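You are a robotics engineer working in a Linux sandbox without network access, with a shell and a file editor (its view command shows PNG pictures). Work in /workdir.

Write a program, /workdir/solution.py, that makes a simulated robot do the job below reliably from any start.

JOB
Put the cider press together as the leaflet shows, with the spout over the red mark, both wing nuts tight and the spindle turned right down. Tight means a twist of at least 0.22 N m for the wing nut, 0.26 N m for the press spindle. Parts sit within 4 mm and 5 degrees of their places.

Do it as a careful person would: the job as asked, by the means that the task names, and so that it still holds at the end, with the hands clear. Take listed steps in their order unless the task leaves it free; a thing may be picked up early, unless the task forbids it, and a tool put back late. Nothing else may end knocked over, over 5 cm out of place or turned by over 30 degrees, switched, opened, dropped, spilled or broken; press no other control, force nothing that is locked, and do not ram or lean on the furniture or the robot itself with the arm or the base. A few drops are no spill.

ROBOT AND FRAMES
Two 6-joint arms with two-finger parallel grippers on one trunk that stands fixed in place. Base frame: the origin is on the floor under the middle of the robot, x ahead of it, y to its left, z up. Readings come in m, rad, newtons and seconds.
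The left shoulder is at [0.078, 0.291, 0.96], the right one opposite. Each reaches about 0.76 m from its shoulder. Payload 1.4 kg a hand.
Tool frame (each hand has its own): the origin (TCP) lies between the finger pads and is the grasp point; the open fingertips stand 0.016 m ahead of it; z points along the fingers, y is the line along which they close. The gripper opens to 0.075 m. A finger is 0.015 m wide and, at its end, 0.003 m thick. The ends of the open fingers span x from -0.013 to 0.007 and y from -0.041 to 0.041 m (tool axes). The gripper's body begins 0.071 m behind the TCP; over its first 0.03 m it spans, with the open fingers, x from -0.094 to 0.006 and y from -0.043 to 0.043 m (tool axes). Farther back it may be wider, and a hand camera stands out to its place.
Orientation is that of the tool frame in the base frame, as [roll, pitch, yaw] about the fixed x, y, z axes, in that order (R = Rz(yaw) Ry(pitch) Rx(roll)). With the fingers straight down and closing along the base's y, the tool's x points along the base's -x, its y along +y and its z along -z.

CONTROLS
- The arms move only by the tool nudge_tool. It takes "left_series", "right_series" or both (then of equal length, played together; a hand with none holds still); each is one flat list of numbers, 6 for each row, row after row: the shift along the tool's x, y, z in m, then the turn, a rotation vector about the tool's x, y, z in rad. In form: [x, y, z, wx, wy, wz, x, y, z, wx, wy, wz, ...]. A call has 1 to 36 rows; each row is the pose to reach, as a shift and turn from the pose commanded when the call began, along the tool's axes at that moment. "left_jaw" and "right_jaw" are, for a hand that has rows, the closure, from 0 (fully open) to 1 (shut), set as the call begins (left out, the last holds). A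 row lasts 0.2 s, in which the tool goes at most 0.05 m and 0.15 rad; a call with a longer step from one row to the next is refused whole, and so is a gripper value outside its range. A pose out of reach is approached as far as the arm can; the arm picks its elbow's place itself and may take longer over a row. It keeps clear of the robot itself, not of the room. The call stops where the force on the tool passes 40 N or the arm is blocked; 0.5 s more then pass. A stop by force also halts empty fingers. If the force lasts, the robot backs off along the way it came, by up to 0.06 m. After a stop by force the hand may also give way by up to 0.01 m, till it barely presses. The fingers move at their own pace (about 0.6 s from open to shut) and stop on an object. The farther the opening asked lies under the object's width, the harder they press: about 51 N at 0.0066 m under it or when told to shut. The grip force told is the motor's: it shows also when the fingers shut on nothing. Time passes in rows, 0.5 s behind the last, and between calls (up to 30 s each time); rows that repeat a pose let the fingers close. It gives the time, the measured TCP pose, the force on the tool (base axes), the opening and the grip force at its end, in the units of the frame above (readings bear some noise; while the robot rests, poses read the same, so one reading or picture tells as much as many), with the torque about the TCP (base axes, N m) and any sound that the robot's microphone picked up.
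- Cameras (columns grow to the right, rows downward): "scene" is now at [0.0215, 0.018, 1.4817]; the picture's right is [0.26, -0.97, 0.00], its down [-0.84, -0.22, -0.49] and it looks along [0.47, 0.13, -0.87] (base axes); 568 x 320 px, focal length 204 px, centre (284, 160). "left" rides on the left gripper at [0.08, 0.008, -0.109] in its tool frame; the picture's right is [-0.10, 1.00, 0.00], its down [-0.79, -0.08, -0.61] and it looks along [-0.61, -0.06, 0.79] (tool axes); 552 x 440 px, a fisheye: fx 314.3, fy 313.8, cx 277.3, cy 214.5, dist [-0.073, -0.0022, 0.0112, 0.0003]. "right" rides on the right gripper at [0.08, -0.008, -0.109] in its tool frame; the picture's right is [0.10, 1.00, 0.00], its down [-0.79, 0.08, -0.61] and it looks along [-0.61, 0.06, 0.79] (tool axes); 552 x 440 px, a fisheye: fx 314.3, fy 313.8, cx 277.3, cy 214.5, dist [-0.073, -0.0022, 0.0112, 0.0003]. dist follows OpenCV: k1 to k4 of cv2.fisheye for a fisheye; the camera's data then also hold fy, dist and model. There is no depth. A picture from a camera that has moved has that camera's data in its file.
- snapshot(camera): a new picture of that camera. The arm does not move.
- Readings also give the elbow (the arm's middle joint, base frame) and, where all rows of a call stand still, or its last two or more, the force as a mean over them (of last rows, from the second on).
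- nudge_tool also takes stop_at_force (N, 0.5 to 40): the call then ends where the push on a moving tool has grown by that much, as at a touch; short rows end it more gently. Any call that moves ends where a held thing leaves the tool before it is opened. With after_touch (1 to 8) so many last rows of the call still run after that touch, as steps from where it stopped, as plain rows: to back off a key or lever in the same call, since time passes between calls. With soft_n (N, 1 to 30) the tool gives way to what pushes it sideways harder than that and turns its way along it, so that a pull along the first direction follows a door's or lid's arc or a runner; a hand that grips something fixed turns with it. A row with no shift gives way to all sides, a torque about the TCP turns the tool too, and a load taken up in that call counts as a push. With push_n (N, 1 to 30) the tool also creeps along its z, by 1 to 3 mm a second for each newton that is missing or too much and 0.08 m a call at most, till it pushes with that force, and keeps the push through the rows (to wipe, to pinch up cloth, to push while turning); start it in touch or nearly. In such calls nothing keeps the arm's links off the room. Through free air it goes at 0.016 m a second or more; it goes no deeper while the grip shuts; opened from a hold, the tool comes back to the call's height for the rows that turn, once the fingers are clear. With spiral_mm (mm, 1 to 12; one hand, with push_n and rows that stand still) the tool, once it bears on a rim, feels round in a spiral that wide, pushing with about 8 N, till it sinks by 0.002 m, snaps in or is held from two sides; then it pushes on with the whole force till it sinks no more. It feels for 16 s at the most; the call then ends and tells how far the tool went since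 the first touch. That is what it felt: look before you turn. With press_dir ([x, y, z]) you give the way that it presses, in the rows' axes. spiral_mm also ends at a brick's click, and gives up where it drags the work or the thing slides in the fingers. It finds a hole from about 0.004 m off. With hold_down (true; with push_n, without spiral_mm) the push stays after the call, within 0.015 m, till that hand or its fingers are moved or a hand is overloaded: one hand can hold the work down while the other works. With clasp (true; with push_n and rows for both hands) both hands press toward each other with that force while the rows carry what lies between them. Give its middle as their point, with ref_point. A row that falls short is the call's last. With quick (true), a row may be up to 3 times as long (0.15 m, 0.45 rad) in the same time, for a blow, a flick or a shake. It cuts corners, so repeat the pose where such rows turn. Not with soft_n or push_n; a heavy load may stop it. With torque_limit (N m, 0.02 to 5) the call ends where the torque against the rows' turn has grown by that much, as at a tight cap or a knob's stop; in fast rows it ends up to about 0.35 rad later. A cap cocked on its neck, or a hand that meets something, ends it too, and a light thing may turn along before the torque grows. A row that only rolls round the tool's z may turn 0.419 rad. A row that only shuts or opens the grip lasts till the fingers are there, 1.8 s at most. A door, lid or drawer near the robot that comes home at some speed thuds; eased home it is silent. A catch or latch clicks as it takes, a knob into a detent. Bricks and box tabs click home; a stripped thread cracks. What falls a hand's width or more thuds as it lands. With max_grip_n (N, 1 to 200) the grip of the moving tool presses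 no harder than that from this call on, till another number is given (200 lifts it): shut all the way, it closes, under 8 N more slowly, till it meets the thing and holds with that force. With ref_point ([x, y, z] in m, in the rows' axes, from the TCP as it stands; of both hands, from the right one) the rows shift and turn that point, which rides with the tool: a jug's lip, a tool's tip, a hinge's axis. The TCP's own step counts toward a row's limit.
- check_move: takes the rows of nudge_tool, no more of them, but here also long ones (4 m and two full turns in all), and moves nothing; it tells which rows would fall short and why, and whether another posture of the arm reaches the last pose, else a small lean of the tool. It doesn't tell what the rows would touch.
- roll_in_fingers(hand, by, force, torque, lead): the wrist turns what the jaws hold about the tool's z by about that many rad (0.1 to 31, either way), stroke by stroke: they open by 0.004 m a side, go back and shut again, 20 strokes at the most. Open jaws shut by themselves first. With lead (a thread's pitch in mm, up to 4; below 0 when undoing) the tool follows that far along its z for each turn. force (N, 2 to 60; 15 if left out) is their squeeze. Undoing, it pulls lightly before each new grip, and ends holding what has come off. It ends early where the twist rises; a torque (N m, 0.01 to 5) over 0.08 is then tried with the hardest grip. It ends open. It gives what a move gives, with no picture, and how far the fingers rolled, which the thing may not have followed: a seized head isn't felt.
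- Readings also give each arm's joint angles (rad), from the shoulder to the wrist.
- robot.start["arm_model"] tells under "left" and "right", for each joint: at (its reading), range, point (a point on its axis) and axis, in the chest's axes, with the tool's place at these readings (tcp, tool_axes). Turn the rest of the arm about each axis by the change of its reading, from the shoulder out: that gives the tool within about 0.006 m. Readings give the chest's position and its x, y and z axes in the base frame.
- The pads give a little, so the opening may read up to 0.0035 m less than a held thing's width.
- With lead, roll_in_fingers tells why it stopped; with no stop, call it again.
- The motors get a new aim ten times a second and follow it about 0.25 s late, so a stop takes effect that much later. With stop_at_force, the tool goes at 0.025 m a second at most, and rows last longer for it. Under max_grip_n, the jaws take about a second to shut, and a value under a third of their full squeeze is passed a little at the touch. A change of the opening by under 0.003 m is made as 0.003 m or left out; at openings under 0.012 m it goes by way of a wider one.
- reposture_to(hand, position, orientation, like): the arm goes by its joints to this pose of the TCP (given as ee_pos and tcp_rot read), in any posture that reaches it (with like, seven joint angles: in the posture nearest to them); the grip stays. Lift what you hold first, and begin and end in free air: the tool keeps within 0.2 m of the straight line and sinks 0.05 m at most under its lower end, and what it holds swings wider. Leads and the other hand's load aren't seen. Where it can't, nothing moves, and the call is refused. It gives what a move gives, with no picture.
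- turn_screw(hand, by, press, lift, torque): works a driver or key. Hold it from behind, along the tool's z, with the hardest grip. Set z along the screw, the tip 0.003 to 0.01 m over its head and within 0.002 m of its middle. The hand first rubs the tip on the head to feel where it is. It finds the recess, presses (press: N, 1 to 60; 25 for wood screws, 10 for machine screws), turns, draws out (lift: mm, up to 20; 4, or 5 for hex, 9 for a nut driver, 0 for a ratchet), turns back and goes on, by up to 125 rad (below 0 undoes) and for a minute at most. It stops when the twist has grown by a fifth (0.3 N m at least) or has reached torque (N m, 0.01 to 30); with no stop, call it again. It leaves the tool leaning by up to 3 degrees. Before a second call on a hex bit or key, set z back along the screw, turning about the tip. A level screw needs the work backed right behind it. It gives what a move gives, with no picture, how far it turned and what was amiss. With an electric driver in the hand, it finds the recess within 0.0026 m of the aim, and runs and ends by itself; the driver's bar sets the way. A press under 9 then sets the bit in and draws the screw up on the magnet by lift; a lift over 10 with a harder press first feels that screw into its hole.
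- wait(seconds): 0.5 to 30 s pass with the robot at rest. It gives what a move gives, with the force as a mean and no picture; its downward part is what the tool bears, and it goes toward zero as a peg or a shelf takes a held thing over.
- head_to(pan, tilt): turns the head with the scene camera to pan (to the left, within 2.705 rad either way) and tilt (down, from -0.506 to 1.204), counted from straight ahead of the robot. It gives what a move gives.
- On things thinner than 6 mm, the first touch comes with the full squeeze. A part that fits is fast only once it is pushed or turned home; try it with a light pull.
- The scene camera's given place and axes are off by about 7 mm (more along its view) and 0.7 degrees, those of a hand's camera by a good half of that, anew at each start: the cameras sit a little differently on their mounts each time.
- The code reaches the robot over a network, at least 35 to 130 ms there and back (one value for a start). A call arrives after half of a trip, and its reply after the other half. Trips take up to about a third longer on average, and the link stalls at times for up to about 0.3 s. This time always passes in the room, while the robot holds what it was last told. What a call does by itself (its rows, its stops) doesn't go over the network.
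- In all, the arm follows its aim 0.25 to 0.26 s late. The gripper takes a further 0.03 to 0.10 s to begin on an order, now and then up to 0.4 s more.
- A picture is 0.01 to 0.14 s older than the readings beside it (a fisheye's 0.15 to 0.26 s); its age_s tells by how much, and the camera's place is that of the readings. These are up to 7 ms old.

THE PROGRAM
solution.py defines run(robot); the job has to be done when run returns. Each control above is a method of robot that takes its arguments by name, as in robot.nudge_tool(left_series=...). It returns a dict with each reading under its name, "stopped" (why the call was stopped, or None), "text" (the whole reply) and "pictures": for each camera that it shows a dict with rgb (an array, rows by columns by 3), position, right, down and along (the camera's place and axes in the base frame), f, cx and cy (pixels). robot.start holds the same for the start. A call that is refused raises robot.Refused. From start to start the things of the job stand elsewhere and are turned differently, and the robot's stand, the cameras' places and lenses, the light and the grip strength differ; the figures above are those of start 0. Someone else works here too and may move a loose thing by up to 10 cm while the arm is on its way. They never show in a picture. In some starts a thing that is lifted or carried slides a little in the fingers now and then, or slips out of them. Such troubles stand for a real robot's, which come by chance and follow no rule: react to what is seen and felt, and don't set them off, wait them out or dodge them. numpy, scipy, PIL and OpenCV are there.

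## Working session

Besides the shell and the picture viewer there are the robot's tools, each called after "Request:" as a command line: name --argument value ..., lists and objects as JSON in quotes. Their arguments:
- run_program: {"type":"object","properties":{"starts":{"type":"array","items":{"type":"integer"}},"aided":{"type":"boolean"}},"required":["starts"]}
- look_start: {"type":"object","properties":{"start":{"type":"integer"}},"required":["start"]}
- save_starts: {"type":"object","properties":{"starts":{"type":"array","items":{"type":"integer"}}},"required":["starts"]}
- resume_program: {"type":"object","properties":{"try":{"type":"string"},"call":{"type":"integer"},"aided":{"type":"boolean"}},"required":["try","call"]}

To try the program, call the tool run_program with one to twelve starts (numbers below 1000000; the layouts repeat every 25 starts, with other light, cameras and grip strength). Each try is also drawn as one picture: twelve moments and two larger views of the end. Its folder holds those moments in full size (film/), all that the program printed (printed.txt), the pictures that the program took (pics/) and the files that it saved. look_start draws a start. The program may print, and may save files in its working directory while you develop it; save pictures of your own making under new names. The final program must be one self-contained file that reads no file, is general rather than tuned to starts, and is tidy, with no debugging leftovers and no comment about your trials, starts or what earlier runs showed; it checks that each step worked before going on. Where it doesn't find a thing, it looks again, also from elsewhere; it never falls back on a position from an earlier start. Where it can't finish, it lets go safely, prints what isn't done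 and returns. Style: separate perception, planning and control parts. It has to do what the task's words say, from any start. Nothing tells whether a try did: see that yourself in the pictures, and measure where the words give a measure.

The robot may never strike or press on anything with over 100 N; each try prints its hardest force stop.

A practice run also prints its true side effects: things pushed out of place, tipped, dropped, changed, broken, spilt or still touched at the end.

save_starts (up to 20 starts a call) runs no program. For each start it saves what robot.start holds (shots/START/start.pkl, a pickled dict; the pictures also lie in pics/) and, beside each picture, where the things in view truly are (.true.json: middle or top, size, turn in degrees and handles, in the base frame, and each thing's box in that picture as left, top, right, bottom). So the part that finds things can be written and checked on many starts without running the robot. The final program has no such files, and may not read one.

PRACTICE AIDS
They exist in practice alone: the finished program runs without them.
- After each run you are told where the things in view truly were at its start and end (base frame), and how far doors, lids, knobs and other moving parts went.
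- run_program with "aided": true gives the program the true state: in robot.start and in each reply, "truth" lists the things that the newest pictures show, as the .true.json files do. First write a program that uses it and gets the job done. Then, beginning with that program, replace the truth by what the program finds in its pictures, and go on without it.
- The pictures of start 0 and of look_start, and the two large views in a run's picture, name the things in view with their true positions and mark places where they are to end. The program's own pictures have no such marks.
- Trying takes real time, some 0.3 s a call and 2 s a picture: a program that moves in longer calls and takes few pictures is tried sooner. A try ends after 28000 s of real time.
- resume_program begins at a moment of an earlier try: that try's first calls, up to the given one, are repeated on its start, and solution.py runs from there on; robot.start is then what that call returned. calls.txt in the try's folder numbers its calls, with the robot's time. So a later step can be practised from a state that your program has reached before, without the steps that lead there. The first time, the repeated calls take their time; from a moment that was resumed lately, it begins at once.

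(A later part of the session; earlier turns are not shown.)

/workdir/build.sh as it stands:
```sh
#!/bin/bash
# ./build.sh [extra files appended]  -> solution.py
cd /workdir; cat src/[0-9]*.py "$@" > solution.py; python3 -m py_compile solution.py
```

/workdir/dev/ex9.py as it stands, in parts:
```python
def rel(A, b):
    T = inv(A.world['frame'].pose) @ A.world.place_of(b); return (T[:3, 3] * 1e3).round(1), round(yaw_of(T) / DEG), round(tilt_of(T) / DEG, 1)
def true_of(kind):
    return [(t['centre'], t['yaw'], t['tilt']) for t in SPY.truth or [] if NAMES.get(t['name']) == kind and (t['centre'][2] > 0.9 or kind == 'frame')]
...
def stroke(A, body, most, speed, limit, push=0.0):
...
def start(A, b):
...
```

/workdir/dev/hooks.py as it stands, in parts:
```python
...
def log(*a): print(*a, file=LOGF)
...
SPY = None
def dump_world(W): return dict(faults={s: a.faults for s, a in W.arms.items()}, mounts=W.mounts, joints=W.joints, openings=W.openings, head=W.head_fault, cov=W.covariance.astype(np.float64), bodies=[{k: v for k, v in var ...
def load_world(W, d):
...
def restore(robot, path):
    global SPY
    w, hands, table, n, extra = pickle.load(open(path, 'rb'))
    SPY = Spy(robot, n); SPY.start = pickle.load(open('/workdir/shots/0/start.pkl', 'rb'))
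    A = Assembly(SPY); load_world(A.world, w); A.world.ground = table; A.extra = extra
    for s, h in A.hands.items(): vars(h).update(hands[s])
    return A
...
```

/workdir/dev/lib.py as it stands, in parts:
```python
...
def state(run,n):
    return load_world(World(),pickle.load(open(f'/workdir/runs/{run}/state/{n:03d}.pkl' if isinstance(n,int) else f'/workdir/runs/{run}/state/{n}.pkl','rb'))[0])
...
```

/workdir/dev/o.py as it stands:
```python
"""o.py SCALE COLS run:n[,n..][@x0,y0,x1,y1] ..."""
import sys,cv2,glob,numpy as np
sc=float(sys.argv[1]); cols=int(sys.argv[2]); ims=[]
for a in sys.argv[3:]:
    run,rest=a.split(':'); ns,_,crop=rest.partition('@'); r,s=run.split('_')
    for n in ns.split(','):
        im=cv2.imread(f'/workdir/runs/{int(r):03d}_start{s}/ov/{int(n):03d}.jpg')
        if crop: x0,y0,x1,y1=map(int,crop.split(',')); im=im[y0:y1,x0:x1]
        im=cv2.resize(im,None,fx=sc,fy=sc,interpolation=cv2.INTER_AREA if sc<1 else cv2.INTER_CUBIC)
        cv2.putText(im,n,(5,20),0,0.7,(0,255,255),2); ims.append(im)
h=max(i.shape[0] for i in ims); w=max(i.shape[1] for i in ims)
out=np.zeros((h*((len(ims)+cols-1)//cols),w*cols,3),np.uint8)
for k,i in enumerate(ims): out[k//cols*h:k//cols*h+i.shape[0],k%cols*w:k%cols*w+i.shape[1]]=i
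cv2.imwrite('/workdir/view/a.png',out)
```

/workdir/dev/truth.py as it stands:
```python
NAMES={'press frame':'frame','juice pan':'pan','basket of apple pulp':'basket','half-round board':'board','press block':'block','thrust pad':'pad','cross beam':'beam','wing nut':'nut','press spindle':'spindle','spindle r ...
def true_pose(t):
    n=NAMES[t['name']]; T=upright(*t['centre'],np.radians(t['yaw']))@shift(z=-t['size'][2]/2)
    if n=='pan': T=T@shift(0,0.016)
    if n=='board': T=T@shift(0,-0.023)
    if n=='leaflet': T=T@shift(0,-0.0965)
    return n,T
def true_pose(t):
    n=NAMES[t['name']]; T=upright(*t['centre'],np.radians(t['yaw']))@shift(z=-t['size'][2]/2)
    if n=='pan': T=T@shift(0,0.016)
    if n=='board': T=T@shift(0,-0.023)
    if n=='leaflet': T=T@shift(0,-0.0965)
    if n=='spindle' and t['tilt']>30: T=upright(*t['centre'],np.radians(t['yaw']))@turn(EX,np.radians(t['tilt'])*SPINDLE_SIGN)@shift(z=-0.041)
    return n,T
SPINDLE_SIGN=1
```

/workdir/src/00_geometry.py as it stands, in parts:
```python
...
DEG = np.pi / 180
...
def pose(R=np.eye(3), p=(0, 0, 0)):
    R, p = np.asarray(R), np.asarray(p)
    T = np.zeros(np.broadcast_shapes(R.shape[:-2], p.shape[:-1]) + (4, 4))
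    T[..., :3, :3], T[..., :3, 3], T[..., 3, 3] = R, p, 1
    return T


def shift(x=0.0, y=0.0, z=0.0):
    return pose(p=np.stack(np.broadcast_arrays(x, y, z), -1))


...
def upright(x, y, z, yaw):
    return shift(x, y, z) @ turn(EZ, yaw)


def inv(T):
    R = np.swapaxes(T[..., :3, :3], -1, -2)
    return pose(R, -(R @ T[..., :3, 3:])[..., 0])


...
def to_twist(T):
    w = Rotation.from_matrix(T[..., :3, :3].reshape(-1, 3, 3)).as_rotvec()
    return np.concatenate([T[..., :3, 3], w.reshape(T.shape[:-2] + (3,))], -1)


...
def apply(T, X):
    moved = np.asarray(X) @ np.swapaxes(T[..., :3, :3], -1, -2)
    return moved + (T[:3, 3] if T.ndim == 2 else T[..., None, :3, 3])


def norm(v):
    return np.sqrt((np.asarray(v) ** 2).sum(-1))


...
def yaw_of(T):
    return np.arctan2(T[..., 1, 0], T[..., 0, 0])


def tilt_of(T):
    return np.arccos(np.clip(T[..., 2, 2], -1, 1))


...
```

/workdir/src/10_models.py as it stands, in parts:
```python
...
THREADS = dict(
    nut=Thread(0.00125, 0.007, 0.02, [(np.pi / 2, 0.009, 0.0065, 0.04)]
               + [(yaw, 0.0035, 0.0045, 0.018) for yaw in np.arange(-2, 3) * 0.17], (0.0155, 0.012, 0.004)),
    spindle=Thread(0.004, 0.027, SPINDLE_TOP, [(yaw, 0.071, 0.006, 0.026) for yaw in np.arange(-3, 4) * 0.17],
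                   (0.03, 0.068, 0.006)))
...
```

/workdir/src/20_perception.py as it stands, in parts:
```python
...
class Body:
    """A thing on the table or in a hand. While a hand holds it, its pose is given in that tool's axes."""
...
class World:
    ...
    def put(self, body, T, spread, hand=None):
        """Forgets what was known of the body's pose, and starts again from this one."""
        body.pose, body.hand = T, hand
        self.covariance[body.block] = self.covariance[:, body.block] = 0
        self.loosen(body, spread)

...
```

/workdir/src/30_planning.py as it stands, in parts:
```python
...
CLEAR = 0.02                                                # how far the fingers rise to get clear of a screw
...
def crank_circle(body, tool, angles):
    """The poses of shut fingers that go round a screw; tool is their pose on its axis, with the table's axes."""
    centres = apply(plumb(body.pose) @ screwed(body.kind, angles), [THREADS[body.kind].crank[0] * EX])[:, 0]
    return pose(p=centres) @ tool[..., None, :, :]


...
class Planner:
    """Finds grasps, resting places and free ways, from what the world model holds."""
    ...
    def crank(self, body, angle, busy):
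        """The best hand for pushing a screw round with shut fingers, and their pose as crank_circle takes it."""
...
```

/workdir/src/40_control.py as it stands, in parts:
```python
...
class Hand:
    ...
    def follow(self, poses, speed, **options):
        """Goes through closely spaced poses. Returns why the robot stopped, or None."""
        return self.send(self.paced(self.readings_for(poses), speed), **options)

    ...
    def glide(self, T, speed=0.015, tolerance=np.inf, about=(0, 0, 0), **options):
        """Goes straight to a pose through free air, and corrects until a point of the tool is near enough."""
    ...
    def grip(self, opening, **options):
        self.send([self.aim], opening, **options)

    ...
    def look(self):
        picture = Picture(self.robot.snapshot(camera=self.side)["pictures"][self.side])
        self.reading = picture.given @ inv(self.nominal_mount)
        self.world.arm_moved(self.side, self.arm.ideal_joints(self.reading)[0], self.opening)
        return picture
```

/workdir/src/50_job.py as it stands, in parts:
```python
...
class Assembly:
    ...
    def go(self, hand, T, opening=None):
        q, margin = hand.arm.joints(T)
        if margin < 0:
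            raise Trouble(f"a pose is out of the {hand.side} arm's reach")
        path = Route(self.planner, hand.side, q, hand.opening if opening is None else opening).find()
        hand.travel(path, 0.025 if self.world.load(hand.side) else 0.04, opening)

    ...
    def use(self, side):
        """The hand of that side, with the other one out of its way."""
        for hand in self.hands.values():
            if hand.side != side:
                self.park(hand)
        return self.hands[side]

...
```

```bash
cd /workdir && sed -n '/^crank/,/^stroke left/p' runs/016_start8/log.txt | sed 's/np.float64//g; s/array//g' | cut -c1-150 | head -30; tail -22 runs/016_start8/log.txt | grep "^#" | cut -c1-130; ls runs/016_start8/ov | tr '\n' ' '
```

```text
crank right 30 1677
#223 450s r n14 [-11.9 -20.   -7.1] [-44.3  14.4 -60.7] {'jaw': 0.6} F [-5 -5 -3] M [-0.03, 0.01, -0.09] w 30.0   
  see#224 fra0.65 lea0.81 pan0.62 bas0.48 bea0.80 res0.86 boa0.60 blo0.68 spi0.50 nut0.70 0.7s
#225 452s r n1 [0. 0. 0.] [0. 0. 0.] {'jaw': 1.0} F [2 2 2] M [-0.03, 0.04, 0.02] w 0.0   
#226 454s r n5 [11.  -2.6 18.1] [0.1 0.3 0. ]  F [3 5 1] M [-0.03, 0.02, -0.04] w 0.0   
#227 455s r n2 [-1.2  0.1 -0.2] [ 0.  -0.2 -0.2]  F [-3 -3 -1] M [-0.02, 0.01, -0.01] w 0.0   
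#228 463s r n36 [-0.9 -4.4  2.9] [ 0.  -0.1 -0.2]  F [6 7 2] M [-0.01, 0.14, -0.02] w 0.0   
#229 471s r n36 [ 0.5 -1.2  2.5] [ 0. -0. -0.]  F [5 6 5] M [-0.01, 0.12, 0.01] w 0.0   
#230 475s r n19 [-11.7  -5.4   7.8] [ 0. -0. -0.]  F [-10 -10   4] M [0.04, -0.05, -0.01] w 0.0   
#231 476s r n4 [  0.9  12.4 -24.3] [-2.9  2.6  1. ]  F [0 1 0] M [0.02, -0.06, -0.04] w 0.0   
#232 478s r n1 [0. 0. 0.] [0. 0. 0.] {'jaw': 0.33} F [3 3 2] M [0.0, -0.01, 0.0] w 50.3   
  see#233 fra0.62 lea0.84 pan0.62 bas0.49 bea0.74 res0.85 boa0.64 blo0.56 spi0.48 nut0.28 0.8s
  cranked (([102.2,   0.1, 201.6]), 28, (0.2)) [([0.358, 0.101, 0.956], 29.0, 0)] [([0.374, 0.201, 0.844], -99.0, 0)]
stroke right lean 35 0.018 120 0.3s
#234 482s r n10 [-3.3 -0.8 12.8] [-22.4  -4.7 -42.3] {'jaw': 0.55} F [5 4 8] M [-0.13, 0.12, -0.05] w 33.7   
  see#235 fra0.66 pan0.70 bas0.47 bea0.71 boa0.61 boa0.52 blo0.66 pad0.38 nut0.18 1.2s
  seen (([102.1,   0.2, 201.6]), 28, (0.3)) [([0.358, 0.101, 0.956], 29.0, 0)] [([0.374, 0.201, 0.844], -99.0, 0)]
#236 485s r n5 [12.8 -0.5 17.4] [ 0.   0.4 -0.2]  F [ 1 -8 23] M [-0.27, 0.32, 0.03] w 33.7   
#237 487s r n4 [ 7.1 -1.4  7.9] [-0.   1.3 -0.1]  F [-3 -8 24] M [-0.04, -0.37, -0.16] w 32.9   
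#238 488s r n3 [ 6.8 -1.5  2.6] [0.2 1.5 0.4]  F [-2 -8 30] M [0.05, -0.5, -0.09] w 32.9   
#239 489s r n1 [0. 0. 0.] [0. 0. 0.] {'jaw': 1.0} F [-2  0 14] M [-0.15, 0.06, 0.0] w 0.0   
#240 494s r n20 [14.1 -3.8 -2.3] [72.2  0.5 93.1] {'torque_limit': 0.17} F [-2 -6  5] M [-0.04, 0.13, -0.02] w 0.0   
  twisted 119 of 118 0.17
#241 496s r n1 [0. 0. 0.] [0. 0. 0.] {'jaw': 0.55} F [-1 -4  9] M [0.32, 0.11, 0.08] w 33.7   
#242 497s r n4 [-17.3  -9.6   4.7] [ 4.1 -4.9 -1.6]  F [2 5 4] M [0.14, 0.11, 0.05] w 34.0   
stroke left lean 5 0.04 180 0.3s
#263 555s l n1 [0. 0. 0.] [0. 0. 0.] {'jaw': 1.0} F [ 3 -3  1] M [0.07, 0.1, -0.02] w 16.6   
#264 563s l n28 [-6.5  2.3  0.2] [  6.5  -0.1 178.1] {'torque_limit': 0.17} F [ 4 -3  4] M [-0.13, -0.08, 0.04] w 16.6   
#265 564s l n1 [0. 0. 0.] [0. 0. 0.] {'jaw': 0.25} F [-1  1  0] M [-0.05, 0.06, 0.07] w 56.6   
#266 566s l n4 [ -1.7  -1.3 -19.6] [ 0.2  0.  -0.5]  F [2 0 1] M [-0.06, -0.02, -0.03] w 56.6   
#267 570s l n16 [-3.1 -1.2  5.4] [ -5.1  -2.6 -90.2] {'jaw': 0.55} F [-4  2  3] M [-0.14, -0.07, -0.01] w 33.3   
#269 574s l n5 [ 0.3 -0.9 21.9] [-0.   0.2 -0.2]  F [ 0  0 34] M [0.55, -0.62, -0.07] w 33.3   
#270 575s l n4 [-1.3 -0.9  8.9] [-0.3  0.5 -0.2]  F [-3  1 14] M [0.27, -0.2, -0.01] w 33.3 stopped in row 3 (left hand): the forc
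196.jpg 199.jpg 202.jpg 204.jpg 208.jpg 215.jpg 217.jpg 224.jpg 233.jpg 235.jpg 245.jpg 252.jpg 259.jpg 268.jpg 
```

```bash
cd /workdir && python3 dev/o.py 1.3 3 16_8:224,233,235,245,259,268@380,220,760,520; cat runs/016_start8/calls.txt | sed -n 222,234p | cut -c1-150
```

```text
222 446.3 s nudge_tool
223 450.2 s nudge_tool
224 450.4 s snapshot
225 452.2 s nudge_tool
226 453.9 s nudge_tool
227 454.9 s nudge_tool
228 462.8 s nudge_tool
229 470.6 s nudge_tool
230 475.0 s nudge_tool
231 476.5 s nudge_tool
232 477.7 s nudge_tool
233 477.9 s snapshot
234 482.1 s nudge_tool
```

View /workdir/view/a.png

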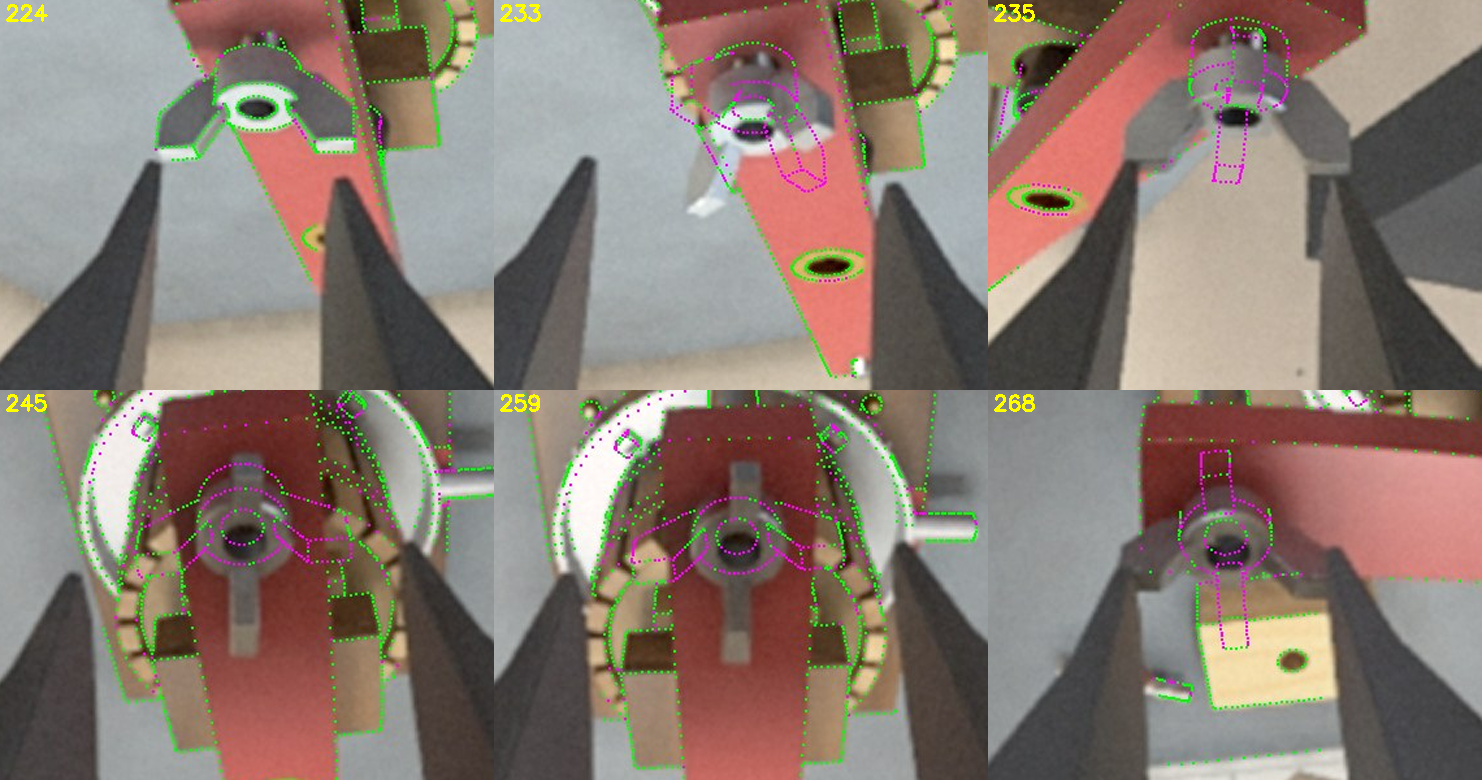

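```bash
cd /workdir && ls runs/016_start8/film; python3 - <<'EOF'
import cv2,glob
f=sorted(glob.glob('/workdir/runs/016_start8/film/*')); print(cv2.imread(f[0]).shape)
EOF
cat > dev/t3.py <<'EOF'
exec(open('/workdir/dev/lib.py').read())
W=state('016_start8',224); b=W['nut']; P=Planner(W)
print(b.pose[:3,3], yaw_of(b.pose)/DEG)
side,tool=P.crank(b,1677*DEG,'right'); print(tool)
c=crank_circle(b,tool,np.arange(-np.pi/2,29,0.1))
print(apply(c[[0,8,16,31,47,63]],[[0,0,0.016]])[:,0]-b.pose[:3,3])
EOF
python3 dev/t3.py
```

```text
00_384s.png
01_411s.png
02_411s.png
03_435s.png
04_463s.png
05_463s.png
06_488s.png
07_488s.png
08_518s.png
09_548s.png
10_548s.png
11_575s.png
(400, 640, 3)
[0.358 0.101 0.947] 165.05269740258765
[[-0.433 -0.866  0.25  -0.003]
 [-0.75   0.5    0.433 -0.005]
 [-0.5    0.    -0.866  0.029]
 [ 0.     0.     0.     1.   ]]
[[-0.003 -0.013  0.015]
 [-0.012 -0.006  0.015]
 [-0.014  0.006  0.015]
 [ 0.005  0.017  0.014]
 [ 0.016 -0.002  0.014]
 [-0.003 -0.013  0.014]]
```

```bash
cd /workdir && python3 - <<'EOF'
import cv2,numpy as np
a=cv2.imread('/workdir/runs/016_start8/film/04_463s.png'); b=cv2.imread('/workdir/runs/016_start8/film/05_463s.png')
cv2.imwrite('/workdir/view/a.png',np.hstack([a,b]))
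EOF
```

```text
(no output)
```

View /workdir/view/a.png

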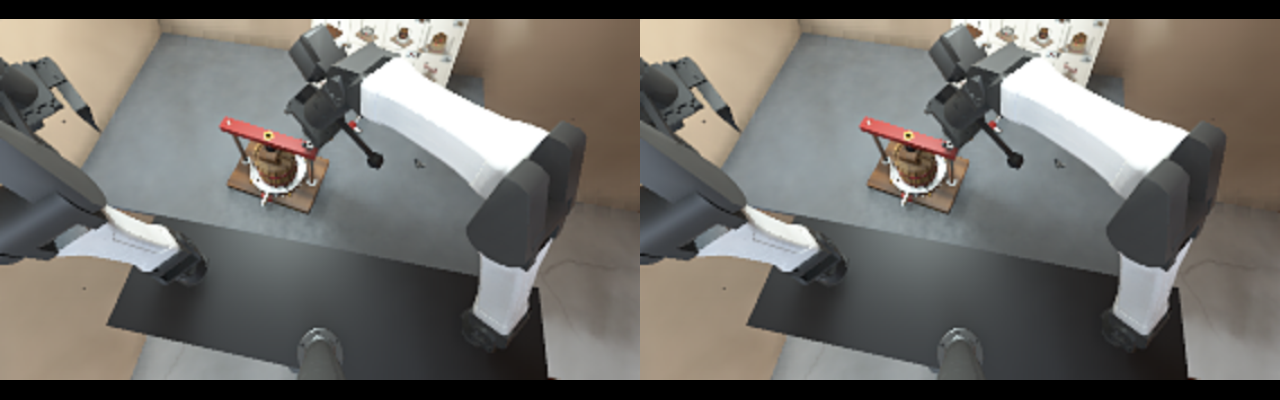

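```bash
cd /workdir && cat > dev/ex10.py <<'EOF'

def resync(A, body):
    for t in SPY.truth:
        if NAMES.get(t['name']) == body.kind and t['centre'][2] > 0.9:
            T = true_pose(t)[1]; A.world.put(body, upright(*body.pose[:2, 3], T[2, 3], yaw_of(T)), [0.0005, 0.0005, 0.0007, 0.003, 0.003, 0.03])
def crank_steps(A, body, marks):
    W = A.world; side, tool = A.planner.crank(body, marks[-1], A.busy); log('crank', side, round(180 - tilt_of(tool) / DEG))
    hand = A.use(side); A.busy = side; B = Body(body.kind, None); B.pose = body.pose.copy()
    A.go(hand, shift(z=CLEAR) @ crank_circle(B, tool, np.array([-np.pi / 2]))[0], 0.03)
    A.look(hand, W['frame']); hand.grip(0.0); B.pose = body.pose.copy()
    hand.glide(crank_circle(B, tool, np.array([-np.pi / 2]))[0], 0.008, 0.001)
    for a, b in zip([-np.pi / 2] + marks, marks):
        hand.follow(crank_circle(B, tool, np.arange(a, b + 0.01, 0.1)), THREADS[body.kind].crank[0] * 0.35)
        hand.look(); tip = apply(hand.tool, [0, 0, 0.016]) - B.pose[:3, 3]
        log('  at', round(b / DEG), 'tip r', round(norm(tip[:2]) * 1e3, 1), 'dir', round(np.arctan2(tip[1], tip[0]) / DEG), 'z', round(tip[2] * 1e3, 1), true_of(body.kind), SPY.n)
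    hand.glide(shift(z=CLEAR + 0.005) @ hand.tool); hand.grip(0.05); hand.look(); resync(A, body); A.look(hand, W['frame']); log('  cranked', rel(A, body), true_of(body.kind), true_of('frame'))
def run(robot):
    A = restore(robot, '/workdir/runs/012_start8/state/6beam.pkl'); W = A.world; P = A.planner
    try:
        b = W['nut']; total = start(A, b); stroke(A, b, np.pi, 0.03, 0.2, 0.001)
        crank_steps(A, b, [k * np.pi / 2 for k in range(7)] + [5 * np.pi])
    except Exception:
        log(traceback.format_exc()); print(traceback.format_exc()[-200:])
    try:
        b = W['spindle']; total = start(A, b); resync(A, b)
        for _ in range(3):
            stroke(A, b, np.pi, 0.03, 0.2, 0.002); A.look(A.hands[A.busy]); resync(A, b); log(true_of('spindle'))
        crank_steps(A, b, [k * np.pi / 2 for k in range(5)] + [4 * np.pi, 6 * np.pi, 8 * np.pi])
    except Exception:
        log(traceback.format_exc()); print(traceback.format_exc()[-200:])
EOF
./build.sh dev/hooks.py dev/ex9.py dev/ex10.py
```

```text
(no output)
```

Request:
resume_program --try "012_start8" --call 193 --aided true

```text
start 8: the program ran to its end; ended at 440 s after 29 calls; force stops 0; side effects: cider nut0 is still touched; picture: runs/017_start8/film.png
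truly, at the start (base frame, m): press frame middle [0.374, 0.202, 0.844], turned -99.0 degrees; juice pan middle [0.322, 0.472, 0.752], turned 105.0 degrees; basket of apple pulp middle [0.548, 0.482, 0.785], turned 59.0 degrees; half-round board middle [0.262, -0.13, 0.756], turned -50.0 degrees; half-round board middle [0.559, -0.231, 0.756], turned -105.0 degrees; press block middle [0.391, -0.094, 0.751], turned 112.0 degrees; thrust pad middle [0.479, -0.129, 0.751], turned 23.0 degrees; cross beam middle [0.433, 0.023, 0.749], turned -2.0 degrees; wing nut middle [0.357, -0.27, 0.75], turned -152.0 degrees; wing nut middle [0.488, -0.2, 0.75], turned -121.0 degrees; press spindle middle [0.608, 0.009, 0.751], turned -113.0 degrees; spindle rest middle [0.558, 0.115, 0.757], turned -90.0 degrees
truly, at the end (base frame, m): press frame middle [0.374, 0.202, 0.844], turned -99.0 degrees; juice pan middle [0.358, 0.204, 0.778], turned -99.0 degrees; basket of apple pulp middle [0.375, 0.202, 0.815], turned -27.0 degrees; half-round board middle [0.398, 0.198, 0.858], turned -99.0 degrees; half-round board middle [0.351, 0.205, 0.858], turned 80.0 degrees; press block middle [0.375, 0.202, 0.885], turned -98.0 degrees; thrust pad middle [0.372, 0.202, 0.904], turned 65.0 degrees; cross beam middle [0.373, 0.202, 0.931], turned -99.0 degrees; wing nut middle [0.572, -0.006, 0.763], turned -23.0 degrees; press spindle middle [0.611, 0.011, 0.753], turned -107.0 degrees; spindle rest middle [0.558, 0.115, 0.757], turned -90.0 degrees; leaflet middle [0.764, -0.028, 0.873], turned -89.0 degrees
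    ~~~~~~~~~~~~~~~~~^^^
  File "solution.py", line 1238, in readings_for
    raise Trouble(f"a pose is out of the {self.side} arm's reach")
<run_path>.Trouble: a pose is out of the right arm's reach

ove.grasp)
    ~~~~~~^^^^^^^^^^^^^^^^^^^^^
  File "solution.py", line 1369, in pick
    raise Trouble(f"the fingers didn't get the {body.kind}")
<run_path>.Trouble: the fingers didn't get the spindle
```

```bash
cd /workdir; sed -n '/^crank/,$p' runs/017_start8/log.txt | grep -v "^#\|see#\|^  File\|^    \|57.3" | sed 's/np.float64//g; s/array//g' | cut -c1-150
```

```text
(no output)
```

```bash
cd /workdir && grep -v "^  File\|^    \|57.3" runs/017_start8/log.txt | sed 's/np.float64//g; s/array//g' | cut -c1-140 | tail -28; grep -A8 Traceback runs/017_start8/log.txt | grep "line" | head -5
```

```text
#202 403s r n6 [-11.1   1.5 -27.8] [-0.   0.1 -0.2]  F [ 0  0 -3] M [-0.04, -0.03, 0.0] w 38.9   
  see#203 lea0.72 nut*0.60(0.4mm,5.0) nut0.58 1.4s
#204 413s r n33 [ 244.3  161.6 -301.4] [ -66.9    2.2 -149.1]  F [-9 -8 -5] M [-0.01, -0.06, 0.0] w 38.9   
  see#205 fra0.67 pan0.59 bas0.49 bea0.73 res0.89 boa0.65 boa0.37 blo0.75 pad0.43 nut*0.60(1.5mm,3.1) 1.6s
#206 416s r n4 [ 5.9 -0.8 11.8] [-1.7  1.8 -2. ]  F [-6 -7 -4] M [0.05, -0.02, -0.02] w 38.9   
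#207 417s r n2 [ 0.6 -0.6  0.7] [-0.   0.1 -0.1]  F [-6 -6 -4] M [0.02, 0.01, -0.02] w 38.9   
#208 418s r n2 [-0.4 -0.5  0.2] [ 0.   0.1 -0.1]  F [-5 -6 -3] M [0.06, -0.02, -0.03] w 38.9   
  see#209 fra0.60 pan0.62 bas0.49 bea0.71 res0.87 boa0.67 boa0.62 blo0.68 pad0.40 nut*0.58(0.4mm,0.3) 0.9s
#210 421s r n2 [-0.7 -0.4  0.2] [-0.2  0.2 -0.3]  F [-6 -7 -4] M [0.04, -0.03, -0.08] w 38.9   
#211 422s r n2 [ 0.5  0.5 -0. ] [ 0.1 -0.   0.2]  F [7 8 5] M [-0.09, 0.04, -0.02] w 38.9   
#212 423s r n2 [-0.5 -0.1 -1. ] [ 0.2 -0.1  0. ]  F [7 8 4] M [-0.06, 0.07, 0.01] w 38.9   
  see#213 fra0.59 pan0.55 bas0.43 bea0.51 res0.71 boa0.56 boa0.60 blo0.51 pad0.40 nut*0.61(1.6mm,7.4) 1.3s
Traceback (most recent call last):
<run_path>.Trouble: a pose is out of the right arm's reach

move spindle right True 0.009 1.5s
#214 430s r n15 [ 211.6 -168.6   88.9] [30.4  4.8 26.8] {'jaw': 0.67} F [3 1 1] M [-0.03, 0.08, 0.03] w 38.9   
  see#215 fra0.52 lea0.96 pan0.57 bas0.53 res0.60 spi0.44 nut*0.61(0.7mm,0.3) 1.0s
#216 433s r n4 [ 1.  -0.3 21.6] [ 0.2  0.7 -0. ]  F [-8 -4  0] M [0.03, -0.01, 0.07] w 38.9   
#217 435s r n5 [ 1.7  1.1 20.4] [-0.   0.2  0.1]  F [-9 -6 10] M [0.03, 0.03, 0.03] w 38.9   
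  see#218 fra0.45 lea0.86 pan0.74 res0.45 spi0.27 nut*0.65(2.1mm,0.3) 0.9s
#219 437s r n3 [3.9 3.3 3.8] [-0.5  0.3 -0. ]  F [-10  -5  14] M [-0.01, 0.09, 0.06] w 38.9   
#220 438s r n2 [2.7 2.8 3.1] [-0.7  0.   0. ]  F [-2  0 19] M [-0.02, 0.15, 0.02] w 38.9   
#221 439s r n2 [2.2 2.7 2.6] [-0.7  0.1  0. ]  F [-12  -5  21] M [0.01, -0.09, 0.03] w 38.9   
#222 440s r n1 [0. 0. 0.] [0. 0. 0.] {'jaw': 1.0} F [-11  -4  20] M [-0.01, 0.14, 0.01] w 38.9   
Traceback (most recent call last):
<run_path>.Trouble: the fingers didn't get the spindle

  File "solution.py", line 1580, in run
  File "solution.py", line 1533, in start
  File "solution.py", line 1387, in hold_over
  File "solution.py", line 1585, in run
  File "solution.py", line 1525, in start
```

```bash
cd /workdir && python3 dev/o.py 1.2 4 17_8:203,205,209,213@400,250,720,520; python3 - <<'EOF'
exec(open('/workdir/dev/lib.py').read())
for n in (203,205,209,213,215,218):
    W=state('017_start8',n); b=W['nut']; print(n,b.hand,to_twist(inv(state('017_start8',203)['nut'].pose)@b.pose)*[1e3,1e3,1e3,57,57,57])
print(glob.glob('/workdir/runs/017_start8/pics/*')[:6])
EOF
```

```text
203 right [0. 0. 0. 0. 0. 0.]
205 right [-0.171 -0.123  0.344 -2.771  0.666  4.255]
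209 right [-0.237  0.398 -0.081 -1.123  0.177  1.452]
213 right [-0.205  0.359 -0.045 -1.008  0.051  1.161]
215 right [-0.204  2.155 -0.156  6.044 -0.318 -1.225]
218 right [-0.135  1.714  0.126  5.683 -0.314 -1.084]
['/workdir/runs/017_start8/pics/231_right.json', '/workdir/runs/017_start8/pics/242_right.png', '/workdir/runs/017_start8/pics/246_right.json', '/workdir/runs/017_start8/pics/231_right.png', '/workdir/runs/017_start8/pics/228_right.png', '/workdir/runs/017_start8/pics/251_right.png']
```

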